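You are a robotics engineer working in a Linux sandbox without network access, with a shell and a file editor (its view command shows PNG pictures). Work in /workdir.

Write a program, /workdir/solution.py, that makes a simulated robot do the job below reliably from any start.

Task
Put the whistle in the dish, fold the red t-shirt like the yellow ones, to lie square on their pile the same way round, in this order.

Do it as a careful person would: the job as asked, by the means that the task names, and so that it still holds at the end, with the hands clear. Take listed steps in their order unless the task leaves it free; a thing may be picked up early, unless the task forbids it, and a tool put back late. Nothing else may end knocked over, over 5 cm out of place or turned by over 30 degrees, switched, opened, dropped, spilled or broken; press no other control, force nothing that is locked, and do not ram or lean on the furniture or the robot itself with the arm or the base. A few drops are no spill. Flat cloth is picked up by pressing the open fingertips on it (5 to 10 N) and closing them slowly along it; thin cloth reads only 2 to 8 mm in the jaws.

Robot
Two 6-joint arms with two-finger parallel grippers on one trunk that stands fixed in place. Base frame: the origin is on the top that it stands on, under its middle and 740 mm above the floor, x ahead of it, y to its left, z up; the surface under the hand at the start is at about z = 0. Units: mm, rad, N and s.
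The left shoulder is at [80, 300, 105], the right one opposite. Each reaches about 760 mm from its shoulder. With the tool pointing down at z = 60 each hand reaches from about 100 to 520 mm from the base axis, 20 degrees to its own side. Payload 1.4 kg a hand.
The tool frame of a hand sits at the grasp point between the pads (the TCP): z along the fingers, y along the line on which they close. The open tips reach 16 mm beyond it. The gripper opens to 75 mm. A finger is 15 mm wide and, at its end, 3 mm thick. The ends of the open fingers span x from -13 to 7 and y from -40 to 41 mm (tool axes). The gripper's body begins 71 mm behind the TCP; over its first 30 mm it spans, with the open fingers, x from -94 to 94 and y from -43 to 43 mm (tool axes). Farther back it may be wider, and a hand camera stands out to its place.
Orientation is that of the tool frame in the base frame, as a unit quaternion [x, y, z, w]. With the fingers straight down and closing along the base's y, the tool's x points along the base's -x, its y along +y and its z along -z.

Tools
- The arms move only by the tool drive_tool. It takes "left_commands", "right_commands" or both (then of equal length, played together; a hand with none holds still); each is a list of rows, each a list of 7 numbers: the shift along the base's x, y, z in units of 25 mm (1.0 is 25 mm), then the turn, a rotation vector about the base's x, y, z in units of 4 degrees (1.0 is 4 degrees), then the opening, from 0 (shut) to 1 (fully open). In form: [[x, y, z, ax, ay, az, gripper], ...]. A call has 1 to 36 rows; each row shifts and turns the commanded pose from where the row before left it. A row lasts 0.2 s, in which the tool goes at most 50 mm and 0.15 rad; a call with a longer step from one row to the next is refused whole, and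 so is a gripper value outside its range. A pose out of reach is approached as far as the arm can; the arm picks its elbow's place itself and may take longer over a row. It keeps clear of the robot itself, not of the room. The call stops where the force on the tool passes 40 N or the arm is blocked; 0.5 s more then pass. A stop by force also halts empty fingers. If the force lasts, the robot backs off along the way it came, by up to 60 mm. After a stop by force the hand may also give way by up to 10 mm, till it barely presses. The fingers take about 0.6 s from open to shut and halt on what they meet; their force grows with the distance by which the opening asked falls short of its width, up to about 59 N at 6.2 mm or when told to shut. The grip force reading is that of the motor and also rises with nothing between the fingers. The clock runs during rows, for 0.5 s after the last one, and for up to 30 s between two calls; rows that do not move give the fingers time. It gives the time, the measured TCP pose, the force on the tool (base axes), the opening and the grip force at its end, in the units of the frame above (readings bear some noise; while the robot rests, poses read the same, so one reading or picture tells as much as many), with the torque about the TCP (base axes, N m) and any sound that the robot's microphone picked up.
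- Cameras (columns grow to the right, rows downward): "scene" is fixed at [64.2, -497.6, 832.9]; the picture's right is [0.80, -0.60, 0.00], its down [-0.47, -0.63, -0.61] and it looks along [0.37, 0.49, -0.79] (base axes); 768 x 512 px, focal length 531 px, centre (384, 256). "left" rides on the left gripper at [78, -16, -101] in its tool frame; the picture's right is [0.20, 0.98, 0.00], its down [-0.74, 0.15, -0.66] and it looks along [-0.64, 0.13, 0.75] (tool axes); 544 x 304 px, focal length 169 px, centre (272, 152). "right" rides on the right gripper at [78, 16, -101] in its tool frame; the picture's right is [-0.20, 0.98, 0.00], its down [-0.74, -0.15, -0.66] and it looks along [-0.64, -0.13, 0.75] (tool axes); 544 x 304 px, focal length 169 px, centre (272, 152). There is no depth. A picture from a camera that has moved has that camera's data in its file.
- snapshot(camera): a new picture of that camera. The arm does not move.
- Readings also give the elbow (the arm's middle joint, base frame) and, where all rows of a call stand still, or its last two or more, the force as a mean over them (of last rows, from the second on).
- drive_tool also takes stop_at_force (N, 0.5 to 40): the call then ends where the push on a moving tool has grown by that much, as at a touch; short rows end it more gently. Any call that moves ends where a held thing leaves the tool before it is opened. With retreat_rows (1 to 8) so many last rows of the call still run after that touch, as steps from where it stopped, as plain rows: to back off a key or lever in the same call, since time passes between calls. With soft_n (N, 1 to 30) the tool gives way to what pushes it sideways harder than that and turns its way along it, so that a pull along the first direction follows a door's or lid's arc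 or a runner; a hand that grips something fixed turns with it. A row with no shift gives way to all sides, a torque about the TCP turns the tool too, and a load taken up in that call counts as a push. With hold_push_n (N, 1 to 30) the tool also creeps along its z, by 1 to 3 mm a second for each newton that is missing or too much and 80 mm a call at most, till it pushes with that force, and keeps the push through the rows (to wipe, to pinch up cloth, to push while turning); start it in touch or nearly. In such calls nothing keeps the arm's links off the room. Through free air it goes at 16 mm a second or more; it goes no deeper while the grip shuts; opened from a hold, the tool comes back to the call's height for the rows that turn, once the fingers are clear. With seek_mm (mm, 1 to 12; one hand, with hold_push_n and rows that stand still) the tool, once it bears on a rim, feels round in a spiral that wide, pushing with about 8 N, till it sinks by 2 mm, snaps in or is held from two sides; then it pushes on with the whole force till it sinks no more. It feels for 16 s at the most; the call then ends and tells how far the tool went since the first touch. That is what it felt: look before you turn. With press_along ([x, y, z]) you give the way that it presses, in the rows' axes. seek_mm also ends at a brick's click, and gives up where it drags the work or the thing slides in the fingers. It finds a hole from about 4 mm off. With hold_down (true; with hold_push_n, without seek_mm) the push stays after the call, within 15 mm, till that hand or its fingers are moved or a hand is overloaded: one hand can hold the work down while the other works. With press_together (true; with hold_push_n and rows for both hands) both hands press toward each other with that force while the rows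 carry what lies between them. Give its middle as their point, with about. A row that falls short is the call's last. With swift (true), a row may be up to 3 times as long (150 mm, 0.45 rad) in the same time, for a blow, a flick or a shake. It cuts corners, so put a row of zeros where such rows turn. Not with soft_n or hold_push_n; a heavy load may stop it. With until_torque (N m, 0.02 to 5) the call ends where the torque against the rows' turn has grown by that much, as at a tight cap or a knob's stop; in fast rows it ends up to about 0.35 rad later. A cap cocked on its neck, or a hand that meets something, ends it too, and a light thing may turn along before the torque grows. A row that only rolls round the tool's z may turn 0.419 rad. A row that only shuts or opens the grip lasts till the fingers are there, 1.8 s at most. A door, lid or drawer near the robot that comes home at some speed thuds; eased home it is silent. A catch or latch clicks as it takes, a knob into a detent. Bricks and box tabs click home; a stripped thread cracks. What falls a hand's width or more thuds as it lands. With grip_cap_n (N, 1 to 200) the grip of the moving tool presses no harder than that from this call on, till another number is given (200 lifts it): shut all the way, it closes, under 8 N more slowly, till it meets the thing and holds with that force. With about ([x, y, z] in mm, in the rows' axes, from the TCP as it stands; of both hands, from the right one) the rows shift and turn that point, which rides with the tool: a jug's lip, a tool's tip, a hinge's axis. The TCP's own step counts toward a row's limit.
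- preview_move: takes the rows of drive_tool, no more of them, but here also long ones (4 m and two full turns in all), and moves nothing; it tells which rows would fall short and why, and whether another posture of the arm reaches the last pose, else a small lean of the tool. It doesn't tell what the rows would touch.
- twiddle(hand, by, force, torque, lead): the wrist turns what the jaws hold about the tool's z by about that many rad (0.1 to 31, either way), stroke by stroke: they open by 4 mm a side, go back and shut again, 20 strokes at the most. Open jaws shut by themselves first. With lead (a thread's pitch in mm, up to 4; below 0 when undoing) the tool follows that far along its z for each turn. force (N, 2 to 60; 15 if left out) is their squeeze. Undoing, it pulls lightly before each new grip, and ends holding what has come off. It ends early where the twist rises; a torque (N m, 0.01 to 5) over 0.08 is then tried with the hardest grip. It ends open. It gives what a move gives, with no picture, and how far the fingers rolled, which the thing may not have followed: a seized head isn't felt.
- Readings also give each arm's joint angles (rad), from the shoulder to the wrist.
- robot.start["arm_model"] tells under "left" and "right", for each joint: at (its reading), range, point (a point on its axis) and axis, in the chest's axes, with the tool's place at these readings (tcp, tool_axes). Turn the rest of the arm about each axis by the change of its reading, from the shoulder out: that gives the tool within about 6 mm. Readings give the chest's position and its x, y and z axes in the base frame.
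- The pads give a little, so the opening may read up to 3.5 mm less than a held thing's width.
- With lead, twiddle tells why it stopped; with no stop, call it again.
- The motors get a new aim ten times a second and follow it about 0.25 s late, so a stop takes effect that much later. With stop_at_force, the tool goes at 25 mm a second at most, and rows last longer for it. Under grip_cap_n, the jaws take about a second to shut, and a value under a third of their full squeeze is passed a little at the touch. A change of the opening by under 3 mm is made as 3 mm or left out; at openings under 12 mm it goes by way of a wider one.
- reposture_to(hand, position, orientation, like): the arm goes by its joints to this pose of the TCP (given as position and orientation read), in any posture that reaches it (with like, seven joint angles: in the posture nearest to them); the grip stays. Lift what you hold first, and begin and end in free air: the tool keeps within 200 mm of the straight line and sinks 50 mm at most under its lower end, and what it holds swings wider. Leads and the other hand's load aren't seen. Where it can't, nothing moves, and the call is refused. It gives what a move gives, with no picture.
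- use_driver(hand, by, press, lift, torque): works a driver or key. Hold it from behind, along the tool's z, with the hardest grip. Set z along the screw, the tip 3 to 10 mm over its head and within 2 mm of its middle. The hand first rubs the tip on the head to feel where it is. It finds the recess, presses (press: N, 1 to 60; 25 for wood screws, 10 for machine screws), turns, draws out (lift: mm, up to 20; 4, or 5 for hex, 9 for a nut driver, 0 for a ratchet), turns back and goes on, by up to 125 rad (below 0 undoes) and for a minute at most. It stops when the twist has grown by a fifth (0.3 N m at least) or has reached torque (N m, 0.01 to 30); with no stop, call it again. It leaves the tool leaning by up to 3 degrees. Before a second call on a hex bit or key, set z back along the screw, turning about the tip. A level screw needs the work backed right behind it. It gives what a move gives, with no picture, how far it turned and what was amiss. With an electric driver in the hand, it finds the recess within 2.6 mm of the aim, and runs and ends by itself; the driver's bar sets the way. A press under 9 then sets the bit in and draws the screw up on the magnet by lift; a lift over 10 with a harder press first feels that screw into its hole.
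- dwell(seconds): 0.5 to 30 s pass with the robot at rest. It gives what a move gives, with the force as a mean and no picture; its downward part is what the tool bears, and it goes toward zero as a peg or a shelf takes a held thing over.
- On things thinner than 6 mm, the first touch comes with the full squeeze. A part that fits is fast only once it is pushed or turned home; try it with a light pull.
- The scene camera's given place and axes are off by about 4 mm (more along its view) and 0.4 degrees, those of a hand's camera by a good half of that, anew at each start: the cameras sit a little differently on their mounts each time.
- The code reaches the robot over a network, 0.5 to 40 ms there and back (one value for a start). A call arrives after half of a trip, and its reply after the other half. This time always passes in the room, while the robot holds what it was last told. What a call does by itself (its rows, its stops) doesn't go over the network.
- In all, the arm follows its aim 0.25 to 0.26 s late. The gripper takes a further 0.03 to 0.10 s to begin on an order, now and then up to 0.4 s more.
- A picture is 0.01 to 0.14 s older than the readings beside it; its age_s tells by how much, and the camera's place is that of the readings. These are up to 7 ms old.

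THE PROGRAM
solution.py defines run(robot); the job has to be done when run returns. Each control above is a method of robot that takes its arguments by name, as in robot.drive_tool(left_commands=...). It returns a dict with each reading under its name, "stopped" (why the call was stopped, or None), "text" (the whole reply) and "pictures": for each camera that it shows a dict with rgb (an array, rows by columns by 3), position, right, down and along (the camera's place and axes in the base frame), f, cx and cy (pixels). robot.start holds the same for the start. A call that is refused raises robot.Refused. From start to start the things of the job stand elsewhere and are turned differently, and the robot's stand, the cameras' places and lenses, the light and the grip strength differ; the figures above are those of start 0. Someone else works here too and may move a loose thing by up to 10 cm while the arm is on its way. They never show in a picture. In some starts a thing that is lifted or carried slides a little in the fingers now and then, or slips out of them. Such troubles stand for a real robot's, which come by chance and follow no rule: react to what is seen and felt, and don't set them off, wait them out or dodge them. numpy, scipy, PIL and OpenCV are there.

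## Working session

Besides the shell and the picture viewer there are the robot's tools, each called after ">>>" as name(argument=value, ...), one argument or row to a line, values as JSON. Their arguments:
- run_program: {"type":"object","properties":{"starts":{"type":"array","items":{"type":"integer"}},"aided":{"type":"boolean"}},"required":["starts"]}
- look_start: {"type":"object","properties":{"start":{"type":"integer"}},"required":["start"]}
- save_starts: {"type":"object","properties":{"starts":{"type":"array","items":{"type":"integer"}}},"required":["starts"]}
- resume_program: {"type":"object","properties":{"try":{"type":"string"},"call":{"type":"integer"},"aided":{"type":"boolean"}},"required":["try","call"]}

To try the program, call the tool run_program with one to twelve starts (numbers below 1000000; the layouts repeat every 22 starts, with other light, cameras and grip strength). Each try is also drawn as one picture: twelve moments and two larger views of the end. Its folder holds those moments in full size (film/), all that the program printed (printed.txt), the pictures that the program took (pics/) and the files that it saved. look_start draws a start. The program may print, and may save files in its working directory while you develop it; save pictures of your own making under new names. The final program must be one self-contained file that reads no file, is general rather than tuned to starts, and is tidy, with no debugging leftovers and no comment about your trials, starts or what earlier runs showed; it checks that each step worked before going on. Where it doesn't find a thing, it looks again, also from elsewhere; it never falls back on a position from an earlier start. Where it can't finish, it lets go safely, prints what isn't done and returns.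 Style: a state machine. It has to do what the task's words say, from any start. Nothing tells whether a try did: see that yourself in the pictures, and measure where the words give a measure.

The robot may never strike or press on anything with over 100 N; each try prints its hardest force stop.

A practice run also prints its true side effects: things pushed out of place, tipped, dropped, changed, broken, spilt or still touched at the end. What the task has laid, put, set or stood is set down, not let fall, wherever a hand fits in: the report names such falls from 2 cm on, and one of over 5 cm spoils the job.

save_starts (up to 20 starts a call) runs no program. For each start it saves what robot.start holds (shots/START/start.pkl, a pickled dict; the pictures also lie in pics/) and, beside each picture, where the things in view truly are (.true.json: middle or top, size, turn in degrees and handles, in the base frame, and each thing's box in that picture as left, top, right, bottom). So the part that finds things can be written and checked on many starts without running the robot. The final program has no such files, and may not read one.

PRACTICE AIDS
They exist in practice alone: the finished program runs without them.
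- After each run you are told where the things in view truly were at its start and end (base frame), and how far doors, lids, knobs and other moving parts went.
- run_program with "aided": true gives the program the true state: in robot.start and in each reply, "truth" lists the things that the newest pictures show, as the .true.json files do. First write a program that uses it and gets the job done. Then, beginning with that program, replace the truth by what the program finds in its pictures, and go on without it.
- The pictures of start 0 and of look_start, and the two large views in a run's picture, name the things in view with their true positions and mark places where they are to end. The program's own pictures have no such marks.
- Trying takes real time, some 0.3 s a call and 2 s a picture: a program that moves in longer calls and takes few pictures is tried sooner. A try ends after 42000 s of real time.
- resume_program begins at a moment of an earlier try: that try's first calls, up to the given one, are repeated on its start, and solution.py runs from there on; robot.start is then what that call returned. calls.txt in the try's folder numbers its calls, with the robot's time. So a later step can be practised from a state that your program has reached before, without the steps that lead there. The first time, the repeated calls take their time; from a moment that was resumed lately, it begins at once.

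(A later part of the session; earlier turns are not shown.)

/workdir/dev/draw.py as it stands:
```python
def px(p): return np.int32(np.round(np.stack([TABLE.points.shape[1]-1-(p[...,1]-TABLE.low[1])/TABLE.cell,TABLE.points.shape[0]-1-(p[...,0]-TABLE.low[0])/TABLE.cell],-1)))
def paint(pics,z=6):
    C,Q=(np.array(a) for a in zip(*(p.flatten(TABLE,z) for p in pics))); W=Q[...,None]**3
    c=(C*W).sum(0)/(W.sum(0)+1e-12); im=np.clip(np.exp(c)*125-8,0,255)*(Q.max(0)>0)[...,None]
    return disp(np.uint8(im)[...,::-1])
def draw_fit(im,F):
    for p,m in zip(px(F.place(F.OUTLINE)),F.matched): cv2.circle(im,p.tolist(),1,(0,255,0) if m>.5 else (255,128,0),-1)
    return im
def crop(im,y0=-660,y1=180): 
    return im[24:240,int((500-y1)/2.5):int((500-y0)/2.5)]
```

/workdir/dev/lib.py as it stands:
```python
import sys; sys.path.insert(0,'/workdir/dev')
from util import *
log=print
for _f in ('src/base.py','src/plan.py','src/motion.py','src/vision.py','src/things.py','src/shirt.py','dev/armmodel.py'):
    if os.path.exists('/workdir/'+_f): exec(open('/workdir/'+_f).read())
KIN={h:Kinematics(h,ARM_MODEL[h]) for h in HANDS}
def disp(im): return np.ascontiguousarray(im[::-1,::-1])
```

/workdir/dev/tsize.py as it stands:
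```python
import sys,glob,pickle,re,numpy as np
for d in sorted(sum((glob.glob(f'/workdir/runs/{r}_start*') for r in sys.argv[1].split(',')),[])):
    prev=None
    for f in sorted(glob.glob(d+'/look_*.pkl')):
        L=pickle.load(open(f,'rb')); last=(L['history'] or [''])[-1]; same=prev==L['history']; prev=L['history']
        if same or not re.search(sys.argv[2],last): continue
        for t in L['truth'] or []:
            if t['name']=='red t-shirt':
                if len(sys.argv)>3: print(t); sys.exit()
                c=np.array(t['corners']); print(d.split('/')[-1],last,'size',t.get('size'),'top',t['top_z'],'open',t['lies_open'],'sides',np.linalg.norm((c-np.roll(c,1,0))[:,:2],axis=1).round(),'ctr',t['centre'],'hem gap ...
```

```bash
cd /workdir && cat src/motion.py src/shirt.py
```

```text
# Joint angles from which the hand cameras overlook the table: the first pair suits the shirt, the second the pile and the dish.
LOOKOUTS = ({"left": vec(0.19, 0.05, 0.91, 1.38, 0.93, -1.7), "right": vec(-1.25, -0.16, 1.25, 1.38, -0.39, 1.66)},
            {"left": vec(0.45, 0.08, 1.05, 1.32, 0.63, -1.65), "right": vec(-0.13, -0.16, 1.49, 1.32, -0.68, 1.43)},
            {"left": vec(-0.3, -0.2, 1.1, 1.38, 0.5, -1.5), "right": vec(-1.6, -0.3, 1.3, 1.38, -0.2, 1.6)},
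            {"left": vec(-0.04, -0.18, 1.1, 1.33, -0.15, 1.65), "right": vec(-0.26, -0.23, 1.18, 1.31, 0.09, 1.72)})


class Arms:
    """Plays paths of tool poses on both arms and keeps the newest readings."""

    LINE, QUICK = (48.0, 0.14), (100.0, 0.3)

    def __init__(self, robot):
        self.robot = robot
        self.readings = robot.start
        self.plan = Planner(robot.start["arm_model"])
        self.kin = self.plan.kin
        self.grip = {h: min(self.width(h) / OPEN_MM, 1.0) for h in HANDS}
        self.aim = {h: self.pose(h) for h in HANDS}

    def read(self, hand, name):
        return np.array(self.readings[f"{hand}_{name}"], float)

    def width(self, hand):
        return float(self.read(hand, "gripper_width"))

    def pose(self, hand):
        axes = Rotation.from_quat(self.read(hand, "orientation")).as_matrix()
        return Pose(self.read(hand, "position"), axes, self.grip[hand])

    def joints(self, hand):
        return self.kin[hand].from_readings(self.read(hand, "joint angles"))

    def path(self, goals, start=None, pace=LINE, by_joints=False):
        """Rows of poses that take the hands to their goals together."""
        start = start or self.aim

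        def poses(hand, count):
            a, b, kin = start[hand], goals[hand], self.kin[hand]
            shares = np.arange(count + 1) / count
            if by_joints:
                qa, qb = kin.inverse(*a[:2])[0], kin.inverse(*b[:2])[0]
                return [Pose(*kin.forward(qa + (qb - qa) * s), b.grip) for s in shares]
            swing = turn_between(a.axes, b.axes)
            return [Pose(a.position + (b.position - a.position) * s, turn(swing * s) @ a.axes, b.grip)
                    for s in shares]

        count = 1
        while True:
            tracks = {h: poses(h, count) for h in goals}
            excess = max(max(norm(b.position - a.position) / pace[0],
                             norm(turn_between(a.axes, b.axes)) / pace[1])
                         for track in tracks.values() for a, b in zip(track, track[1:]))
            if excess <= 1:
                return [{h: tracks[h][k] for h in goals} for k in range(1, count + 1)]
            count = max(count + 1, int(count * excess))

    def through(self, stops, start=None, **how):
        """One path through several sets of goals."""
        rows = []
        for goals in stops:
            rows += self.path(goals, rows[-1] if rows else start, **how)
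        return rows

    def commands(self, rows, start):
        result = {}
        for hand in rows[0]:
            track = [start[hand]] + [row[hand] for row in rows]
            result[f"{hand}_commands"] = [
                [*map(float, (b.position - a.position) / 25),
                 *map(float, np.degrees(turn_between(a.axes, b.axes)) / 4), float(b.grip)]
                for a, b in zip(track, track[1:])]
        return result

    def settle(self, hands, sunk=0.0):
        """Take the measured poses as the ones aimed at, or as lying so far over them."""
        self.aim.update(self.shifted(hands, -sunk * UP))

    def play(self, rows, slack=45.0, **options):
        for first in range(0, len(rows), 36):
            part = rows[first:first + 36]
            commands = self.commands(part, self.aim)
            steps = np.abs(np.concatenate(list(commands.values())))
            long = norm(steps[:, :3]).max() > 1.98 or norm(steps[:, 3:6]).max() > 2.1
            self.readings = self.robot.drive_tool(**commands, **options, **({"swift": True} if long else {}))
            self.aim.update(part[-1])
            self.grip.update({h: p.grip for h, p in part[-1].items()})
            short = any(norm(self.pose(h).position - p.position) > slack for h, p in part[-1].items())
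            if self.readings["stopped"] or short:
                self.settle(part[-1])
                raise Stuck(self.readings["stopped"] or "a hand fell short of its goal")

    def move(self, *stops, **how):
        self.play(self.through(stops, **how))

    def arrive(self, goals):
        """Make up for what the soft joints have left the hands short of their goals."""
        for _ in range(2):
            misses = {h: goal.tip - self.pose(h).tip for h, goal in goals.items()}
            if max(map(norm, misses.values())) > 4:
                self.move({h: self.aim[h]._replace(position=self.aim[h].position + np.clip(0.9 * miss, -14, 14))
                           for h, miss in misses.items()}, pace=(8, 0.14))

    def shifted(self, hands, shift, grip=None):
        poses = {h: self.pose(h) for h in hands}
        return {h: Pose(p.position + shift, p.axes, p.grip if grip is None else grip) for h, p in poses.items()}

    def parked(self, hand):
        return Pose(*self.kin[hand].forward(LOOKOUTS[0][hand]), self.grip[hand])

    def travel(self, *stops):
        """Through free air by the joints: both arms together or, where that is safer, one after the other."""
        alone = {h: [{h: stop[h]} for stop in stops] for h in stops[0]}
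        routes, costed = [[stops]], []
        for h in alone if len(alone) == 2 else ():
            routes += [[alone[h], alone[other(h)]], [[{h: self.parked(h)}], alone[other(h)], alone[h]]]
        for route in routes:
            legs, rows = [], [self.aim]
            for leg in route:
                legs.append(self.through(leg, rows[-1], pace=self.QUICK, by_joints=True))
                rows += [{**rows[-1], **row} for row in legs[-1]]
            costed.append((self.plan.risk(rows) + 0.4 * len(route), legs))
        for leg in min(costed, key=lambda entry: entry[0])[1]:
            self.play(leg)
        self.settle(alone)

    def hover(self, poses, height, descent=90):
        """Bring the hands to so far over these poses, from above."""
        self.travel(*self.plan.track(poses, [{h: p._replace(position=p.position + z * UP) for h, p in poses.items()}
                                             for z in sorted({height, height + descent})])[::-1])

    def take(self, grasps, push=6):
        """Set the fingertips down and close them along the table."""
        down = {h: g.pose for h, g in grasps.items()}
        rows = self.path({h: p._replace(position=p.position + 22 * UP) for h, p in down.items()}, pace=(25, 0.14))
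        self.play(rows + self.path(down, rows[-1], pace=(8.1, 0.14)), slack=50)
        slides = 5 if any(norm(g.slide) > 5 for g in grasps.values()) else 0
        shares = [(0, 0)] * 7 + [(k / slides, 0) for k in range(1, slides + 1)] + [(1, k / 4) for k in (1, 2, 3, 4, 4)]
        self.play([{h: Pose(down[h].position + slid * g.slide + shut * (g.follow + g.pose.axes[:, 0]),
                            down[h].axes, g.pose.grip * (1 - shut)) for h, g in grasps.items()}
                   for slid, shut in shares], slack=70, hold_push_n=push, press_along=[0, 0, -1], grip_cap_n=200)
        self.settle(grasps, 12.0)
        self.check_hold(grasps)

    def check_hold(self, hands):
        if min(self.width(h) for h in hands) < 0.75:
            raise Stuck("a hand is empty")

    def release(self, hands, grip=0.3, brushes=()):
        """Open a little, draw the fingers out along their length or brush the cloth's edge flat with them, and rise."""
        start = {h: self.aim[h]._replace(grip=grip) for h in hands}
        rows = [{h: p._replace(position=p.position - 0.6 * k * p.axes[:, 2]) for h, p in start.items()} for k in (1, 2, 3, 4)]
        away = {h: 38 * brushes[h] + 9 * UP if h in brushes else -30 * p.axes[:, 2] for h, p in start.items()}
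        stops = self.plan.track(start, [{h: p._replace(position=p.position + away[h] + up * UP + self.outward(h, p) * share)
                                         for h, p in start.items()} for up, share in ((0, 0.4), (55, 1))])
        self.play(rows + self.through(stops, rows[-1], pace=(30, 0.2), by_joints=True), slack=80)
        self.settle(hands)

    def outward(self, hand, pose):
        """The shift that takes a hand out of the cramped ring round its arm's base."""
        reach = (pose.position - self.kin[hand].base) * vec(1, 1, 0)
        return unit(reach) * max(160 - norm(reach), 0)


class Cloth:
    """The red shirt as it lies on the table."""

    def __init__(self, view):
        parts = blobs(TABLE.closed(TABLE.opened(view.red, 3), 5))
        if not parts or parts[0].sum() * TABLE.cell ** 2 < 8000:
            raise Stuck("the red shirt is not in sight")
        near = TABLE.grown(parts[0], 30)
        red = np.any([part for part in parts if (part & near).any()], axis=0)
        white = (view.whiteness > 0.2) & TABLE.closed(red, 75)
        self.mask = ndimage.binary_fill_holes(TABLE.closed(red | white, 5))
        self.print = TABLE.opened(self.mask & ~red & (view.light > np.median(view.light[red]) + 0.45), 3)
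        self.points = TABLE.points[self.mask]
        self.centre = self.points.mean(axis=0)
        self.area = len(self.points) * TABLE.cell ** 2
        self.face_up = self.print.sum() * TABLE.cell ** 2 > 250
        self.depth = cv2.GaussianBlur(TABLE.depth(self.mask), (0, 0), 1.5)
        slope = -np.stack(np.gradient(self.depth), axis=-1)
        self.normals = slope / (norm(slope)[..., None] + 1e-6)
        rim = TABLE.grown(self.mask, 8) & ~self.mask
        self.hidden = (rim & ~view.seen).sum() / rim.sum()

    def extreme(self, outward, near=None, radius=50):
        """The cloth's farthest point in a direction, or the farthest one near a given point."""
        points = self.points
        if near is not None:
            distances = norm(points - near)
            points = points[distances < max(radius, distances.min() + 15)]
        reach = points @ outward
        return points[reach > reach.max() - 3].mean(axis=0)

    def nearest_edge(self, point):
        rim = TABLE.points[np.abs(self.depth) < TABLE.cell]
        return rim[norm(rim - point).argmin()]

    def inward(self, point):
        return unit(self.points[norm(self.points - point) < 60].mean(axis=0) - point)

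    def ends(self):
        """The two points that lie farthest apart, the left one first."""
        ways = heading(np.radians(np.arange(0, 180, 5)))
        way = ways[np.ptp(self.points @ ways.T, axis=0).argmax()]
        return self.extreme(way), self.extreme(-way)

    def box(self, yaw):
        """The rectangle that the cloth's straight edges follow, with its yaw nearest to the given one."""
        yaw += wrap(TABLE.rectangle(TABLE.opened(self.mask, 25)).yaw - yaw, np.pi / 2)
        local = self.points @ turn(yaw * UP)
        sides = np.zeros((2, 3))
        for k in (0, 1):
            lanes = [local[np.abs(local[:, 1 - k] - at) < 4, k] for at in np.percentile(local[:, 1 - k], range(10, 91, 8))]
            sides[:, k] = np.median([(lane.min() - 0.5, lane.max() + 0.5) for lane in lanes if len(lane)], axis=0)
        return Block(turn(yaw * UP) @ sides.mean(axis=0), yaw, (sides[1] - sides[0])[:2] / 2, 0.0)

    def excess(self, box):
        """How far the cloth sticks out of a rectangle, along it and across it."""
        return np.abs(box.local(self.points)[:, :2]).max(axis=0) - box.half

    def cover(self, box):
        """The share of a rectangle that the cloth covers."""
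        return self.mask[box.holds(TABLE.points)].mean()


def trace(corners, step):
    """Evenly spaced points round a counter-clockwise polygon, and the outward normals there."""
    points, normals = [], []
    for a, b in zip(corners, np.roll(corners, -1, axis=0)):
        count = max(round(norm(b - a) / step), 1)
        points += [a + (b - a) * (k + 0.5) / count for k in range(count)]
        normals += [np.cross(unit(b - a), UP)] * count
    return np.array(points), np.array(normals)


class Shape:
    """The outline of the shirt when it has been laid out in a certain way (x ahead, y to the left).

    The edge nearer than x = loose is the one that the hands let go of, and may lie anyhow."""

    def __init__(self, name, corners, loose, give):
        self.name, self.loose, self.give = name, loose, give
        self.corners = np.array(corners, float) @ np.eye(2, 3)
        outline, normals = trace(self.corners, 12)
        firm = outline[:, 0] > loose
        self.outline, self.normals = outline[firm], normals[firm]
        self.middle = outline.mean(axis=0)
        self.knots = self.middle + np.array([(x, y, 0) for x in range(-180, 181, 120) for y in range(-240, 241, 120)])

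    def basis(self, points):
        """The ways in which the shape can be bent, stretched and shifted."""
        bumps = np.exp(-(norm(points[..., None, :] - self.knots) / 130) ** 2)
        return np.concatenate([self.give * bumps, 0.006 * self.give * (points - self.middle)[..., :2],
                               30 + 0 * points[..., :1]], axis=-1)


SLANT = ((0, 0), (185, 150), (200, 120), (285, 130), (275, 275), (245, 350), (180, 425), (110, 455), (0, 490))
BY_SLEEVES = Shape("by sleeves", ((-15, -235), (15, -240), (75, -205), (85, -158), (335, -150), (335, 150), (85, 158),
                                  (75, 205), (15, 240), (-15, 235)), 0, 8)
HEM_RIGHT = Shape("hem right", SLANT, 5, 14)
HEM_LEFT = Shape("hem left", [(x, -y) for x, y in SLANT[::-1]], 5, 14)
SIDEWAYS = Shape("sideways", ((-115, -395), (-56, -427), (0, -412), (56, -427), (128, -388), (248, -310), (198, -232),
                              (155, -245), (150, 0), (-115, 0)), -70, 8)
SHAPES = (BY_SLEEVES, HEM_RIGHT, HEM_LEFT, SIDEWAYS)


class Fit:
    """A shape, placed and bent so as to follow the cloth's outline."""

    def __init__(self, cloth, shape):
        self.cloth, self.shape = cloth, shape
        _, self.middle, angle = max((self.placing(a) for a in np.radians(np.arange(-30, 31, 5))), key=lambda p: p[0])
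        self.rotation = turn(angle * UP)
        basis = shape.basis(shape.outline)
        self.bend = np.zeros((basis.shape[1], 2))
        for spread in (30, 30, 22, 22, 16, 16, 12, 12):
            depth, normals, agree = self.compare()
            weights = agree / (1 + (depth / np.where(depth > 0, 2 * spread, spread)) ** 2) ** 2 / 8 ** 2
            rows = (basis[:, :, None] * normals[:, None, :]).reshape(len(basis), -1)
            wanted = depth + rows @ self.bend.ravel()
            self.bend = np.linalg.solve((rows.T * weights) @ rows + np.eye(rows.shape[1]),
                                        (rows.T * weights) @ wanted).reshape(-1, 2)
        depth, _, agree = self.compare()
        self.matched = agree * np.exp(-(depth / 9) ** 2)
        region = self.region(self.place(trace(shape.corners, 10)[0]))
        near = ((TABLE.points - self.middle) @ self.rotation + shape.middle)[..., 0] < shape.loose + 20
        self.odd = ((region != cloth.mask) * np.where(near, 0.3, 1)).sum() / region.sum()
        self.score = self.matched.mean() - 2 * self.odd - 0.005 * (self.bend ** 2).sum()

    def placing(self, angle):
        """Where the stiff shape fits best at this angle: how well, the place of its middle, the angle."""
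        cloth, shape, cell, half = self.cloth, self.shape, 4 * TABLE.cell, 32
        edge = np.exp(-(cloth.depth / 22) ** 2)[..., None] * cloth.normals
        image = cv2.blur(np.float32(np.dstack([edge, cloth.mask])), (4, 4))[::4, ::4]
        rotation = turn(angle * UP)

        def cells(points):
            return np.int32(((points - shape.middle) @ rotation.T)[:, :2] / cell + half + 0.5)

        layers = np.zeros((3, 2 * half + 1, 2 * half + 1), np.float32)
        layers[(slice(2), *cells(shape.outline).T)] = (shape.normals @ rotation.T)[:, :2].T
        cv2.fillPoly(layers[2], [cells(shape.corners)[:, ::-1]], 0.2)
        image = np.pad(image, ((half, half), (half, half), (0, 0)))
        _, score, _, at = cv2.minMaxLoc(cv2.matchTemplate(image, np.dstack(layers), cv2.TM_CCORR))
        return score, TABLE.low + cell * vec(at[1], at[0], 0), angle

    def place(self, points):
        """Where points of the shape lie on the table."""
        return (self.middle + (points - self.shape.middle) @ self.rotation.T
                + self.shape.basis(points) @ self.bend @ np.eye(2, 3))

    def region(self, points):
        cells = np.int32((points - TABLE.low)[:, 1::-1] / TABLE.cell + 0.5)
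        return cv2.fillPoly(np.zeros(self.cloth.mask.shape, np.uint8), [cells], 1) > 0

    def compare(self):
        """For the shape's outline: how deep in the cloth, the cloth's normal, and how well they agree."""
        points = self.place(self.shape.outline)
        normals = np.stack([TABLE.sample(self.cloth.normals[..., k], points, 1) for k in (0, 1)], axis=-1)
        cosine = (normals * (self.shape.normals @ self.rotation.T)[:, :2]).sum(axis=-1)
        return TABLE.sample(self.cloth.depth, points, 1), normals, np.clip((cosine - 0.6) / 0.25, 0, 1)
```

```bash
cd /workdir && cat src/vision.py src/things.py; cat dev/trace.py dev/res.py
```

```text
class Grid:
    """Square cells over a part of the table; the first index runs along x, the second along y."""

    def __init__(self, low, high, cell):
        self.low, self.cell = at_height(low, 0), cell
        steps = [np.arange(a, b, cell) for a, b in zip(low[:2], high[:2])]
        self.points = np.stack(np.meshgrid(*steps, [0.0], indexing="ij"), axis=-1)[:, :, 0]

    def sample(self, image, points, order=0):
        index = np.moveaxis((points - self.low)[..., :2], -1, 0) / self.cell
        return ndimage.map_coordinates(image.astype(np.float32), index, order=order, mode="nearest")

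    def depth(self, mask):
        """Distance to the outline of the mask: above zero inside it, below zero outside."""
        inside, outside = (cv2.distanceTransform(np.uint8(m), cv2.DIST_L2, 5) for m in (mask, ~mask))
        return np.where(mask, inside - 0.5, 0.5 - outside) * self.cell

    def disc(self, radius):
        size = 2 * int(radius / self.cell + 0.5) + 1
        return cv2.getStructuringElement(cv2.MORPH_ELLIPSE, (size, size))

    def opened(self, mask, radius):
        return cv2.morphologyEx(np.uint8(mask), cv2.MORPH_OPEN, self.disc(radius)) > 0

    def closed(self, mask, radius):
        return cv2.morphologyEx(np.uint8(mask), cv2.MORPH_CLOSE, self.disc(radius)) > 0

    def grown(self, mask, radius):
        return cv2.dilate(np.uint8(mask), self.disc(radius)) > 0

    def rectangle(self, mask):
        """The tightest rectangle round a mask, with the bearing of its long side."""
        centre, size, angle = cv2.minAreaRect(np.float32(self.points[mask][:, :2]))
        angle = np.radians(angle) + (np.pi / 2 if size[0] < size[1] else 0)
        return Block(at_height(centre, 0), wrap(angle, np.pi), (vec(max(size), min(size)) + self.cell) / 2, 0.0)

    def hull(self, mask):
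        cells = np.int32(np.argwhere(mask)[:, ::-1])
        return cv2.fillConvexPoly(np.zeros(mask.shape, np.uint8), cv2.convexHull(cells), 1) > 0


TABLE = Grid((40, -800), (680, 500), 2.5)


def blobs(mask):
    """The connected parts of a mask, largest first."""
    labels, count = ndimage.label(mask)
    sizes = np.bincount(labels.ravel())[1:]
    return [labels == k + 1 for k in np.argsort(-sizes)[:min(count, 8)]]


class Picture:
    """A camera picture, with the robot's own parts blanked out."""

    def __init__(self, data, balls, radii, gripper=None):
        self.rgb = np.float32(data["rgb"])
        self.position = np.array(data["position"], float)
        self.axes = np.array([data["right"], data["down"], data["along"]], float)
        self.focal, self.centre = data["f"], vec(data["cx"], data["cy"]) - 0.5
        self.neutral, self.trust = np.zeros(3), 1.0
        self.clear = np.full(self.rgb.shape[:2], 255, np.uint8)
        for pixel, depth, radius in zip(*self.project(balls), radii):
            if depth > radius + 20:
                stretch = np.hypot(1, norm(pixel - self.centre) / self.focal)
                cv2.circle(self.clear, np.int32(pixel).tolist(), int((radius + 8) * self.focal / depth * stretch), 0, -1)
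        if gripper is not None:
            hull = cv2.convexHull(np.int32(self.project(gripper)[0]))
            cv2.fillConvexPoly(self.clear, hull, 0)
            cv2.polylines(self.clear, [hull], True, 0, 9)

    def project(self, points):
        local = (points - self.position) @ self.axes.T
        return self.centre + self.focal * local[..., :2] / np.maximum(local[..., 2:], 1), local[..., 2]

    def flatten(self, grid, z):
        """Logarithms of the colours seen on the level z, against the table top's own, and how well
        each cell is seen (0: not at all)."""
        points = grid.points + z * UP
        pixels, depth = self.project(points)
        pixels = np.float32(np.clip(pixels, -9, 9999))
        colours = cv2.remap(self.rgb, pixels, None, cv2.INTER_LINEAR, borderMode=cv2.BORDER_REPLICATE)
        seen = (cv2.remap(self.clear, pixels, None, cv2.INTER_LINEAR) == 255) & (depth > 1)
        distance = norm(points - self.position)
        steepness = (self.position[2] - z) / distance
        quality = seen * (steepness > 0.35) * steepness ** 2 * self.focal / distance
        return np.log(colours + 8) - self.neutral, self.trust * quality

    def table_colour(self):
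        """The commonest grey on the table, or None where too little of it shows."""
        colours, quality = self.flatten(TABLE, 0)
        colours = colours[(quality > 0) & (np.abs(TABLE.points[..., 0] - 305) < 195)]
        colours = colours[np.abs(np.diff(colours)).max(axis=1) < 0.25]
        return np.median(colours, axis=0) if len(colours) > 500 else None


class View:
    """What pictures show on one level, sorted by colour; each cell comes from those that see it best."""

    def __init__(self, pictures, z, grid=TABLE):
        self.grid = grid
        colours, quality = (np.array(a) for a in zip(*(picture.flatten(grid, z) for picture in pictures)))
        weights = quality[..., None] ** 3
        colours = (colours * weights).sum(axis=0) / (weights.sum(axis=0) + 1e-12)
        self.quality = quality.max(axis=0)
        self.seen = self.quality > 0
        self.light = colours.mean(axis=-1)
        red_green, green_blue = colours[..., 0] - colours[..., 1], colours[..., 1] - colours[..., 2]
        grey = (np.abs(red_green) < 0.22) & (np.abs(green_blue) < 0.22)
        self.red = self.seen & (red_green - green_blue > 0.35) & (red_green > 0.45)
        self.yellow = self.seen & (green_blue - red_green > 0.25) & (green_blue > 0.45)
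        self.warmth = self.seen * np.minimum(red_green + green_blue, 4 * np.minimum(red_green, green_blue + 0.05))
        self.whiteness = self.seen * (self.light - np.abs(red_green) / 2 - np.abs(green_blue))
        self.bare = self.seen & grey & (np.abs(self.light) < 0.4)

    def grain(self):
        """The fine pattern of the bare table top, and where that shows."""
        bare = np.float32(~self.grid.grown(~self.bare, 8))
        fine, coarse = (cv2.GaussianBlur(np.float32(self.light) * bare, (0, 0), s)
                        / (cv2.GaussianBlur(bare, (0, 0), s) + 1e-6) for s in (1.2, 7))
        return np.clip(fine - coarse, -0.05, 0.05) * bare, bare


class Eyes:
    """Takes pictures, and finds where a hand camera truly is from the pattern of the table top."""

    POLE = np.outer(np.arange(30, 900, 25), UP)
    POLE_RADII = np.where(POLE[:, 2] < 130, 45, 18)
    ARM_RADII = np.maximum(Kinematics.RADII, 38)

    def __init__(self, arms):
        self.arms = arms
        self.neutral = {}
        self.grain, self.weight = np.zeros((2,) + TABLE.points.shape[:2], np.float32)
        self.errors = {h: [] for h in HANDS}

    def picture(self, camera):
        data = self.arms.robot.snapshot(camera=camera)["pictures"][camera]
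        balls = [self.arms.kin[h].balls(self.arms.joints(h))[:12 if h == camera else None] for h in HANDS]
        radii = [self.ARM_RADII[:len(b)] for b in balls]
        picture = Picture(data, np.vstack(balls + [self.POLE]), np.concatenate(radii + [self.POLE_RADII]),
                          self.gripper_hull(camera) if camera in HANDS else None)
        if self.neutral.get(camera) is None:
            self.neutral[camera] = picture.table_colour()
        if self.neutral[camera] is not None:
            picture.neutral = self.neutral[camera]
        if camera in HANDS:
            tcp = self.arms.pose(camera).position
            local = picture.axes @ (tcp - picture.position)
            if self.register(picture):
                self.errors[camera].append((tcp, picture.position + local @ picture.axes - tcp))
            else:
                picture.trust = 0.3
                picture.position = picture.position + self.error(camera, tcp)
        return picture

    def error(self, hand, point):
        """How far along the table a hand near this point truly is from where it is read."""
        if not self.errors[hand]:
            return np.zeros(3)
        places, errors = np.swapaxes(self.errors[hand], 0, 1)
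        weights = 1 / (norm(places - point) ** 2 + 30 ** 2) ** 2
        return np.average(errors, axis=0, weights=weights) * vec(1, 1, 0)

    def gripper_hull(self, hand):
        pose, half = self.arms.pose(hand), self.arms.width(hand) / 2
        outline = ((5, half + 3, 12), (-14, half + 3, 16), (-2, half + 22, -62), (-80, half + 30, -55),
                   (-10, 62, -75), (-10, 55, -105), (-80, 55, -130))
        return pose.position + np.array([(x, side * y, z) for side in (-1, 1) for x, y, z in outline]) @ pose.axes.T

    def learn(self, picture):
        """Add the table's pattern from a picture of known pose, where none is known yet."""
        pattern, bare = View([picture], 0).grain()
        new = (bare > 0) & (self.weight == 0) & (picture.trust == 1)
        self.grain[new], self.weight[new] = pattern[new], 1

    def matches(self, picture, reach):
        """Points of the table as the picture places them, and where their pattern truly lies."""
        pattern, bare = View([picture], 0).grain()
        padded, side, pairs = np.pad(self.grain, reach), 12, []
        for i in range(side, len(bare) - side, 7):
            for j in range(side, len(bare[0]) - side, 7):
                patch = np.s_[i - side:i + side, j - side:j + side]
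                if bare[patch].mean() > 0.7 and self.weight[patch].mean() > 0.6:
                    window = padded[i - side:i + side + 2 * reach, j - side:j + side + 2 * reach]
                    _, score, _, at = cv2.minMaxLoc(cv2.matchTemplate(window, pattern[patch], cv2.TM_CCOEFF_NORMED))
                    if score > 0.45:
                        pairs.append(TABLE.points[i, j] + np.outer((0, TABLE.cell), vec(at[1] - reach, at[0] - reach, 0)))
        return np.swapaxes(np.reshape(pairs, (-1, 2, 3)), 0, 1)

    def register(self, picture):
        """Correct the picture's pose; tells whether that worked."""
        position, axes, change = picture.position, picture.axes, np.zeros(6)

        def pose(change):
            return position + 9 * change[:3], axes @ turn(0.06 * change[3:]).T

        def misses(change):
            place, turned = pose(change)
            world = rays @ turned
            return (place - world * place[2] / world[:, 2:] - true)[:, :2]

        def residuals(change, spread):
            miss = misses(change)
            return np.append(miss / np.hypot(spread, norm(miss))[:, None], change / 2)

        for reach, spreads in ((24, (25, 10, 5)), (8, (5, 3)), (4, (3,))):
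            seen, true = self.matches(picture, reach)
            if len(seen) < 12:
                break
            rays = (seen - picture.position) @ picture.axes.T
            for spread in spreads:
                change = optimize.least_squares(residuals, change, args=(spread,), max_nfev=30).x
            picture.position, picture.axes = pose(change)
        else:
            if (norm(misses(change)) < 3).sum() > max(10, 0.6 * len(seen)) and np.abs(change).max() < 4:
                return True
        picture.position, picture.axes = position, axes
        return False


WHISTLE_HALF, DISH_HALF, PILE_HALF = vec(27, 11), vec(51, 36), vec(108, 88)
WHISTLE_TOP, DISH_TOP, PILE_TOP = 22.0, 18.0, 50.0
FOLDED_HALF = vec(114, 94)


def find_box(strength, seen, levels, half, limit):
    """The patch that stands out in strength and comes nearest to a rectangle of this size, or None."""
    best, area = None, 4 * half.prod() / TABLE.cell ** 2
    for level in levels:
        labels, _ = ndimage.label(strength > level, np.ones((3, 3)))
        sizes = np.bincount(labels.ravel())
        for label in np.flatnonzero((sizes > 0.3 * area) & (sizes < 2 * area)):
            patch = labels == label
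            box, hull = TABLE.rectangle(patch), TABLE.hull(patch)
            around = TABLE.grown(hull, 12) & ~TABLE.grown(hull, 5)
            misfit = (np.abs(box.half - half).sum() + 30 * max(0.85 - hull.sum() * TABLE.cell ** 2 / (4 * box.half.prod()), 0)
                      + 25 * (strength[around] > level - 0.08).mean() + 25 * max(0.8 - seen[around].mean(), 0))
            if misfit < limit:
                best, limit = box, misfit
    return best


def find_whistle(pictures, area):
    view = View(pictures, WHISTLE_TOP / 2)
    cloth = TABLE.grown(TABLE.opened(view.red | view.yellow, 20), 12)
    strength = np.where(area & view.seen & ~cloth, view.warmth, 9)
    box = find_box(strength, view.seen, np.arange(0.25, 1.3, 0.1), WHISTLE_HALF, 17)
    return box and box._replace(top=WHISTLE_TOP)


def find_dish(pictures, area):
    view = View(pictures, DISH_TOP - 2)
    cloth = TABLE.closed(TABLE.opened(view.red | view.yellow, 15), 60)
    box = find_box(view.whiteness * (area & ~cloth), view.seen, np.arange(0.08, 0.6, 0.05), DISH_HALF, 11)
    return box and box._replace(top=DISH_TOP)


def footprint(pictures, colour, levels, area):
    """The rectangle that a thick flat thing of this colour covers on all of the levels, or None."""
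    parts = [blobs(TABLE.closed(TABLE.opened(getattr(View(pictures, z), colour) & area, 4), 15)) for z in levels]
    common = all(parts) and np.all([TABLE.hull(part[0]) for part in parts], axis=0)
    return TABLE.rectangle(common) if np.any(common) else None


def find_pile(pictures, area):
    """The yellow pile, with its yaw pointing from the collar to the fold, or None."""
    box = footprint(pictures, "yellow", (PILE_TOP - 4, 14), area)
    if box is None or np.abs(box.half - PILE_HALF).max() > 14:
        return None
    view = View(pictures, PILE_TOP - 4)
    printed = box.local(TABLE.points[box.holds(TABLE.points, -20) & view.seen & ~view.yellow])[:, 0]
    return box._replace(yaw=wrap(box.yaw + np.pi * (printed.mean() < 0)), top=PILE_TOP) if len(printed) else None


def front_edge(pictures):
    """How far ahead the table top reaches."""
    bare = blobs(TABLE.opened(View(pictures, 0).bare, 8))
    return np.percentile(TABLE.points[bare[0]][:, 0], 99.5) + 12

# ---- development only: logs every call and saves the readings with each picture
import time as _time, builtins as _b, json as _json, pickle as _pickle
_LOG=[]
def log(*a):
    if not _LOG: _LOG.append(open('log.txt','w'))
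    _b.print(*map(_fmt,a),file=_LOG[0],flush=True)
def _fmt(v):
    if isinstance(v,Block): return f"<{v.centre[0]:.0f},{v.centre[1]:.0f} {np.degrees(v.yaw):.0f}d {2*v.half[0]:.0f}x{2*v.half[1]:.0f}>"
    if isinstance(v,dict): return '{'+' '.join(f'{k}:{_fmt(x)}' for k,x in v.items())+'}'
    if isinstance(v,(list,tuple,np.ndarray)): return '['+','.join(_fmt(x) for x in v)+']'
    if isinstance(v,(float,np.floating)): return f'{v:.0f}' if abs(v)>=20 or np.isinf(v) or v==round(v) else f'{v:.2f}'
    return str(v)
class Traced:
    def __init__(self,robot):
        self.r=robot; self.start=dict(robot.start); self.Refused=robot.Refused; self.w0=_time.time(); self.n=0; self.shots=0
        if 'left_position' not in self.start: self.start.update(robot.dwell(seconds=0.5))
        self.start.setdefault('arm_model',ARM_MODEL); self.last=self.start; self.truth=self.start.get('truth')
    def __getattr__(self,name):
        def call(**k):
            r=getattr(self.r,name)(**k); self.n+=1
            if r.get('truth'): self.truth=r['truth']
            if name=='preview_move':
                if 'short' in r['text']: log('   preview:',r['text'].replace('\n',' / ')[:200])
            elif name=='snapshot':
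                self.shots+=1
                _json.dump({k_:v for k_,v in self.last.items() if k_ not in ('pictures','text','arm_model','truth')}|{'truth':self.truth,'camera':k['camera']},open(f'state_{self.shots:03d}.json','w'))
                s=self.shirt()
                log(f"[{self.n}] snap {self.shots} {k['camera']}",{a:s[a] for a in ('own_corners','neck','lies_open','top_z') if a in s} if s and k['camera']=='scene' else '')
            else:
                self.last=r; hs=[h for h in HANDS if h+'_commands' in k] or HANDS
                extra=[l[:160] for l in r['text'].split('\n') if not l.startswith(('left_','right_','time','chest')) and 'joints allow' not in l]
                log(f"[{self.n}] w{_time.time()-self.w0:.0f} t{r['time']}",*[f"| {h[0]} {np.round(r[h+'_position']).astype(int).tolist()} F{np.round(r[h+'_force']).astype(int).tolist()} w{r[h+'_gripper_width']} g{r[h+'_grip_force']:.0f}" for h in hs],r['stopped'] or '',*extra)
            return r
        return call
    def shirt(self):
        for t in self.truth or []:
            if t['name']=='red t-shirt': return t
MAX_STATES=70; MAX_ACTIONS=11; STOP_ON_PILE=True; ARC=120; INBOARD=42
def variant(job):
    global ARC,INBOARD
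    k=int(job.pile.centre[1]*7); INBOARD=(37,45)[k%2]; ARC=(100,150)[k//2%2]
    return f'INBOARD {INBOARD} ARC {ARC}'
def peek(job):
    log('PEEK',job.robot.shots+1)
    for c in ('scene',)+HANDS: job.robot.snapshot(camera=c)
def dump(job,pictures,z=6):
    C,Q=(np.array(a) for a in zip(*(p.flatten(TABLE,z) for p in pictures))); W=Q[...,None]**3
    c=(C*W).sum(0)/(W.sum(0)+1e-12); im=np.uint8(np.clip(np.exp(c)*125-8,0,255)*(Q.max(0)>0)[...,None])
    job.dumps=getattr(job,'dumps',0)+1; f=job.fit; s=job.robot.shirt()
    _pickle.dump(dict(im=im,colours=np.float16(c),quality=np.float16(Q.max(0)),history=list(job.history),failures=job.failures,truth=job.robot.truth,call=job.robot.n,
        outline=f.place(f.shape.outline),matched=f.matched,score=f.score,shape=f.shape.name,pile=tuple(job.pile),dish=tuple(job.dish),front=job.front,errors=job.eyes.errors,grain=np.float16(job.eyes.grain),weight=job.eyes.weight>0),open(f'look_{job.dumps:02d}.pkl','wb'))
    log('LOOK',job.dumps,'call',job.robot.n,job.history[-1:],f'{f.shape.name} {f.score:.2f} area {job.cloth.area:.0f} print {job.cloth.print.sum()*6.25:.0f} hidden {job.cloth.hidden:.2f} trust',[p.trust for p in pictures])

def poses(stops):
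    for st in stops: log('     ',*[f"{h[0]} {_fmt(p.tip.round())} z{_fmt(p.axes[:,2].round(1))} y{_fmt(p.axes[:,1].round(1))}" for h,p in st.items()])
def where():
    import traceback,sys
    tb=sys.exc_info()[2]; names=[f.name for f in traceback.extract_tb(tb)][2:]
    while tb.tb_next: tb=tb.tb_next
    v=tb.tb_frame.f_locals
    return '@'+'>'.join(n for n in names if n[0]!='<')+(f" {v['hand']} {_fmt(np.reshape(v['positions'],(-1,3))[0])} {_fmt(v['axes'][0].T.round(1))}" if 'positions' in v else '')
def run(robot):
    job=Job(Traced(robot))
    if job.robot.start['time']>5:
        job.survey(); job.dish=job.search(find_dish,job.free_table(),job.look(1)); job.keep_off()
        job.whistle_done=True; job.history=list(RESUME); job.survey=lambda:'inspect'; job.find_whistle=lambda:'done'
        for s in STOP_AT: setattr(job,s,lambda:'done')
        globals().update(SET)
    job.run()
```

```bash
cd /workdir && cat dev/mock.py; ls runs | tail -30
```

```text
"""Kinematics-only stand-in for the robot with a flat picture world, to catch errors before a slow run."""
import pickle, json, sys, numpy as np, importlib.util, os, cv2, glob, time
from scipy.spatial.transform import Rotation
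sys.path[:0]=['/workdir/src','/workdir/dev']
from base import Kinematics, vec, gap
from armmodel import ARM_MODEL
from util import load_pic
KIN={h:Kinematics(h,ARM_MODEL[h]) for h in ('left','right')}
CAM={'left':(vec(78,-16,-100.3),vec(.203,.979,0),vec(-.643,.133,.754)),'right':(vec(77.7,14.8,-100.5),vec(-.203,.979,0),vec(-.643,-.133,.754))}
def H(c,z): 
    K=np.array([[c['f'],0,c['cx']-.5],[0,c['f'],c['cy']-.5],[0,0,1]]); R=np.array([c['right'],c['down'],c['along']])
    return K@R@np.array([[1,0,0],[0,1,0],[0,0,z]]-np.outer(c['position'],[0,0,1]))
rng=np.random.default_rng(0); g=cv2.GaussianBlur(rng.normal(0,1,(700,400)),(0,0),2.5); TEX=np.uint8(np.dstack([125+g/g.std()*5]*3)); FRONT=float(os.environ.get('FRONT',570))
TEX[:,int((FRONT+100)/2):]=(170,120,80); TM=np.array([[2,0,-100],[0,2,-850],[0,0,1.]])
RED,WHITE,YEL=(170,55,45),(215,205,195),(190,150,40)
def rect(x,y,a,b,yaw=0): 
    c,s=np.cos(yaw),np.sin(yaw); return np.array([(a,b),(-a,b),(-a,-b),(a,-b)])/2@np.array([[c,s],[-s,c]])+(x,y)
def render(c,things,size):
    im=cv2.warpPerspective(TEX,H(c,0)@TM,size,borderValue=(150,100,70))
    for poly,z,col in things:
        uv=H(c,z)@np.c_[poly,np.ones(len(poly))].T
        if uv[2].min()>5: cv2.fillPoly(im,[np.int32((uv[:2]/uv[2]).T*16)],col,cv2.LINE_AA,4)
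        else:
            m=np.zeros((700,400),np.uint8); cv2.fillPoly(m,[np.int32((poly-(-100,-850))/2)],255); m=cv2.warpPerspective(m,H(c,z)@TM,size); im[m>127]=col
    return im
PX,PY=eval(os.environ.get('PILE','285,209'))
class Refused(Exception): pass
class Mock:
    Refused=Refused
    def __init__(s,m):
        s.start=pickle.load(open(f'/workdir/shots/4/start.pkl','rb')); s.start['truth']=None; s.start['time']=10.*int(os.environ.get('STEP',0))
        s.r={k:v for k,v in s.start.items()}; s.pre={}; s.k=int(os.environ.get('STEP',0)); s.held=False; s.cam=load_pic('/workdir/shots/0/pics/000_scene.png')
        y=min(PY-88-45,60)-30; yf=min(y,-25)
        S=lambda sh,x,y:(sh.corners[:,:2]+(x,y),5,RED); pr=lambda x,y,z=5:(rect(x,y,70,70),z,WHITE)
        heap=[(rect(390,-380,170,170,.5),5,RED)]
        s.seq=[heap,heap,[(rect(330,y-400,120,330,.1),5,RED)],[(np.array([(330,y),(270,y-200),(330,y-470),(390,y-200)])-(0,110),5,RED)],[S(m.HEM_RIGHT,130,y-470)],[S(m.BY_SLEEVES,130,y-225),pr(220,y-225)],
               [S(m.HEM_LEFT,130,y+15)],[S(m.SIDEWAYS,245,y+20)],[S(m.SIDEWAYS,245,y+20),pr(245,y-250)],[(np.maximum(m.SIDEWAYS.corners[:,:2],(-92,-999))+(245,yf+24),5,RED)],
               [(rect(245,yf+24-215,185,430),5,RED)],[(rect(245,min(y+5,35)-110,185,222),5,RED)],[(rect(PX,PY,222,185),58,RED),pr(PX+40,PY,58)]]
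    def drive_tool(s,left_commands=None,right_commands=None,swift=False,**kw):
        r=dict(s.r); QS={h:[KIN[h].from_readings(r[h+'_joint angles'])] for h in KIN}; s.n=getattr(s,'n',0)+1
        if left_commands and right_commands: assert len(left_commands)==len(right_commands)
        for h,rows in (('left',left_commands),('right',right_commands)):
            if not rows: continue
            assert 1<=len(rows)<=36
            p=np.array(r[h+'_position'],float); R=Rotation.from_quat(r[h+'_orientation'])
            p[2]-=s.pre.pop(h,0)
            if kw.get('hold_push_n'): s.pre[h]=12 if kw['hold_push_n']>4 else 6
            for row in rows:
                d=np.array(row[:3])*25; rv=np.radians(np.array(row[3:6])*4); f=3 if swift else 1
                assert np.linalg.norm(d)<=50*f and np.linalg.norm(rv)<=.15*f and 0<=row[6]<=1,(d,rv)
                p=p+d; R=Rotation.from_rotvec(rv)*R
                q,mg=KIN[h].inverse(p,R.as_matrix())
                QS[h].append(q)
                if mg<0 and (q[2]<.45 or np.delete(np.minimum(q-KIN[h].low,KIN[h].high-q),2).min()<0): print('MOCK unreachable',h,p.round(),q.round(2))
            q=q.copy(); q[[0,4,5]]*=KIN[h].sign; q[4]+=np.pi/2; r[h+'_joint angles']=list(np.insert(q,2,0))
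            r[h+'_position']=list(map(float,p.round(1))); r[h+'_orientation']=list(map(float,R.as_quat())); r[h+'_gripper_width']=max(17 if s.k==0 else 3,75*row[6]); r[h+'_grip_force']=15 if row[6]==0 else 0
        BL={h:KIN[h].balls(np.array(QS[h])) for h in KIN}; RR=Kinematics.RADII; G=gap(BL['left'],RR,BL['right'],RR)
        C=min((np.linalg.norm(np.maximum(np.abs(b[:,3:-2]-(PX,PY,0))-(114,94,50),0),axis=-1)-RR[3:-2]).min() for b in BL.values())
        S=min(gap(b[:,13:],RR[13:],b[:,:6],RR[:6]).min() for b in BL.values())
        if G.min()<22 or C<10 or S<12: print(f'MOCK step {s.k} call {s.n}: arms {G.min():.0f} (row {G.argmin()}/{len(G)-1}) pile {C:.0f} self {S:.0f}')
        held=r['left_grip_force']+r['right_grip_force']>5
        if s.held and not held: s.k=min(s.k+1,len(s.seq)-1)
        s.held=held
        r['time']=round(r['time']+.5+.2*len(rows or left_commands),1); r['pictures']={}
        r['stopped']=None; r['text']=''; s.r=r
        return s.r
    def snapshot(s,camera):
        s.n=getattr(s,'n',0)+1
        things=[(rect(PX,PY,270,220),8,(200,150,100))]+[(rect(PX,PY,216,178),z,YEL) for z in (14,30,46)]+[(rect(PX+50,PY,60,90),46,WHITE),(rect(506,265,100,70),16,(210,210,210)),
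                (rect(506,265,51,19) if s.k else rect(488,130,51,19,1),11,(230,110,40))]+s.seq[s.k]
        if camera=='scene': c=dict(s.cam); c['rgb']=render(c,things,(768,512))
        else:
            p=np.array(s.r[camera+'_position']); R=Rotation.from_quat(s.r[camera+'_orientation']).as_matrix(); o,r,a=CAM[camera]
            c=dict(position=p+R@o,right=R@r,down=R@np.cross(a,r),along=R@a,f=169,cx=272,cy=152); c['rgb']=render(c,things,(544,304))
        return {'stopped':None,'pictures':{camera:c}}
    def dwell(s,seconds): return s.r
    def preview_move(s,**k): return {'text':'ok'}
if __name__=='__main__':
    spec=importlib.util.spec_from_file_location('sol','/workdir/solution.py'); m=importlib.util.module_from_spec(spec); spec.loader.exec_module(m)
    os.makedirs('/tmp/mock',exist_ok=True); os.chdir('/tmp/mock')
    m.run(Mock(m))
040_start100
040_start102
040_start103
040_start108
040_start109
040_start88
040_start90
040_start91
040_start92
040_start96
040_start97
040_start98
041_start0
041_start1
041_start2
041_start3
041_start4
041_start8
042_start111
042_start112
042_start113
042_start115
042_start117
042_start119
042_start120
042_start121
042_start123
042_start128
042_start130
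042_start131
```

```bash
cd /workdir && export PYTHONDONTWRITEBYTECODE=1 && R=64 SC=2.5 COLS=3 python3 dev/late.py 042 stack && cp dev/m0.png dev/m1.png && RY=96 R=56 SC=1.7 COLS=6 python3 dev/late.py 042 'second|half' && python3 dev/tsize.py 042 'second|half|stack'
```

```text
042_start111 second side size None top 45.0 open 0.54 sides [439. 130. 413. 187.] ctr [242.0, -235.0, 8.0] hem gap 103.0
042_start111 half size None top 45.0 open 0.3 sides [200. 179. 196. 198.] ctr [269.0, -82.0, 12.0] hem gap 125.0
042_start112 second side size None top 44.0 open 0.51 sides [417. 128. 431. 183.] ctr [250.0, -239.0, 9.0] hem gap 81.0
042_start112 half size None top 55.0 open 0.29 sides [199. 137. 243. 182.] ctr [256.0, -70.0, 14.0] hem gap 136.0
042_start112 stack size None top 92.0 open 0.3 sides [193. 199. 156. 222.] ctr [305.0, 278.0, 64.0] hem gap 180.0
042_start113 second side size None top 49.0 open 0.49 sides [417. 142. 407. 182.] ctr [237.0, -249.0, 9.0] hem gap 54.0
042_start113 half size None top 48.0 open 0.27 sides [200. 180. 171. 177.] ctr [231.0, -151.0, 15.0] hem gap 117.0
042_start113 stack size None top 97.0 open 0.29 sides [208. 182. 170. 163.] ctr [244.0, 124.0, 66.0] hem gap 151.0
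042_start115 second side size None top 39.0 open 0.53 sides [420. 139. 433. 183.] ctr [238.0, -251.0, 8.0] hem gap 76.0
042_start115 half size None top 40.0 open 0.29 sides [191. 180. 188. 183.] ctr [258.0, -80.0, 13.0] hem gap 83.0
042_start115 stack size None top 93.0 open 0.32 sides [201. 194. 179. 193.] ctr [286.0, 267.0, 62.0] hem gap 219.0
042_start117 second side size None top 37.0 open 0.52 sides [424. 119. 433. 199.] ctr [254.0, -252.0, 8.0] hem gap 103.0
042_start117 half size None top 41.0 open 0.3 sides [180. 178. 223. 185.] ctr [290.0, -88.0, 13.0] hem gap 150.0
042_start119 second side size None top 45.0 open 0.57 sides [420. 165. 410. 191.] ctr [244.0, -273.0, 7.0] hem gap 109.0
042_start120 second side size None top 46.0 open 0.5 sides [410. 131. 434. 165.] ctr [247.0, -271.0, 10.0] hem gap 71.0
042_start120 half size None top 47.0 open 0.28 sides [218. 135. 235. 179.] ctr [253.0, -173.0, 14.0] hem gap 84.0
042_start123 second side size None top 36.0 open 0.53 sides [416. 140. 419. 173.] ctr [245.0, -221.0, 8.0] hem gap 82.0
042_start123 half size None top 45.0 open 0.3 sides [198. 156. 213. 192.] ctr [247.0, -93.0, 13.0] hem gap 119.0
042_start123 stack size None top 91.0 open 0.34 sides [205. 190. 194. 195.] ctr [313.0, 173.0, 59.0] hem gap 224.0
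042_start128 second side size None top 53.0 open 0.49 sides [439. 123. 412. 158.] ctr [235.0, -239.0, 9.0] hem gap 63.0
042_start128 half size None top 46.0 open 0.29 sides [198. 137. 243. 179.] ctr [245.0, -79.0, 14.0] hem gap 75.0
042_start128 stack size None top 93.0 open 0.33 sides [208. 236. 169. 171.] ctr [311.0, 257.0, 63.0] hem gap 192.0
042_start130 second side size None top 35.0 open 0.53 sides [392. 159. 411. 200.] ctr [245.0, -233.0, 8.0] hem gap 93.0
042_start130 half size None top 43.0 open 0.3 sides [218. 143. 240. 186.] ctr [261.0, -75.0, 13.0] hem gap 99.0
042_start130 stack size None top 91.0 open 0.36 sides [233. 197. 186. 222.] ctr [316.0, 281.0, 61.0] hem gap 195.0
042_start131 second side size None top 37.0 open 0.54 sides [418. 138. 437. 186.] ctr [246.0, -237.0, 8.0] hem gap 101.0
042_start131 half size None top 47.0 open 0.29 sides [194. 173. 195. 191.] ctr [257.0, -68.0, 13.0] hem gap 136.0
```

```bash
cd /workdir && export PYTHONDONTWRITEBYTECODE=1 && time PILE=255,109 STEP=10 python3 dev/mock.py; grep -n -A16 '^turn' /tmp/mock/log.txt | cut -c1-220
```

```text
MOCK step 10 call 27: arms 21 (row 2/3) pile 34 self 51
MOCK step 10 call 28: arms -1 (row 27/29) pile 42 self 33
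MOCK step 10 call 32: arms 33 (row 7/9) pile 59 self 11
MOCK step 11 call 33: arms 38 (row 0/8) pile 69 self 11
MOCK step 11 call 51: arms 13 (row 4/7) pile 42 self 114
37:turn [[292,-51,0],[198,-51,0]] {left:[296,-251,20] right:[193,-251,20]} [0.00,175,0] 1.87 1.02
38-      l [304,-34,10] z[-0.30,-0.20,-1] y[0.50,0.80,-0.30] r [182,-36,14] z[0.70,0.20,-0.70] y[-0.70,0.60,-0.40]
39-      l [293,-84,88] z[-0.10,-0.30,-0.90] y[0.50,0.80,-0.30] r [198,-83,88] z[0.60,0.30,-0.70] y[-0.70,0.70,-0.20]
40-      l [293,-26,88] z[-0.10,-0.20,-1] y[0.50,0.80,-0.20] r [198,-25,88] z[0.50,0.50,-0.70] y[-0.70,0.70,-0]
41-      l [293,33,88] z[-0.10,-0.10,-1] y[0.50,0.80,-0.10] r [198,33,88] z[0.60,0.60,-0.60] y[-0.70,0.70,-0]
42-      l [293,91,88] z[-0.10,0.10,-1] y[0.60,0.80,-0] r [198,91,88] z[0.40,0.80,-0.50] y[-0.80,0.60,0.20]
43-      l [293,91,88] z[-0.10,0.10,-1] y[0.60,0.80,-0] r [198,91,88] z[0.40,0.80,-0.50] y[-0.80,0.60,0.20]
44-      l [293,91,88] z[-0.10,0.10,-1] y[0.60,0.80,-0] r [198,91,88] z[0.40,0.80,-0.50] y[-0.80,0.60,0.20]
45-      l [293,34,122] z[0,-0.10,-1] y[0.30,0.90,-0.10] r [197,34,122] z[0.40,0.70,-0.60] y[-0.20,0.70,0.70]
46-      l [294,-41,139] z[0.10,-0.10,-1] y[0.10,1,-0.10] r [196,-40,139] z[0.10,0.80,-0.60] y[0.20,0.50,0.80]
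47-      l [295,-119,135] z[0.40,-0.20,-0.90] y[0.10,1,-0.10] r [195,-119,135] z[0.10,0.70,-0.70] y[0.60,0.50,0.60]
48-      l [297,-188,110] z[0.50,-0.20,-0.90] y[-0.10,0.90,-0.30] r [195,-188,110] z[-0.10,0.80,-0.60] y[0.90,0.30,0.30]
49-      l [297,-235,69] z[0.50,-0.20,-0.80] y[-0.30,0.90,-0.40] r [194,-234,69] z[-0.20,0.80,-0.60] y[0.90,0.40,0.30]
50-      l [297,-251,20] z[-0,-0.40,-0.90] y[-0.80,0.60,-0.20] r [194,-251,20] z[-0.10,0.60,-0.80] y[0.80,0.50,0.30]
51-[27] w7 t119.6 | l [294, -78, 103] F[0, 0, -1] w3 g15 | r [188, -89, 100] F[0, 0, 0] w3 g15  
52-[28] w7 t125.9 | l [297, -245, 35] F[0, 0, -1] w3 g15 | r [196, -261, 33] F[0, 0, 0] w3 g15  
53-PEEK 18
real	0m15.872s
user	0m15.777s
sys	0m0.551s
```

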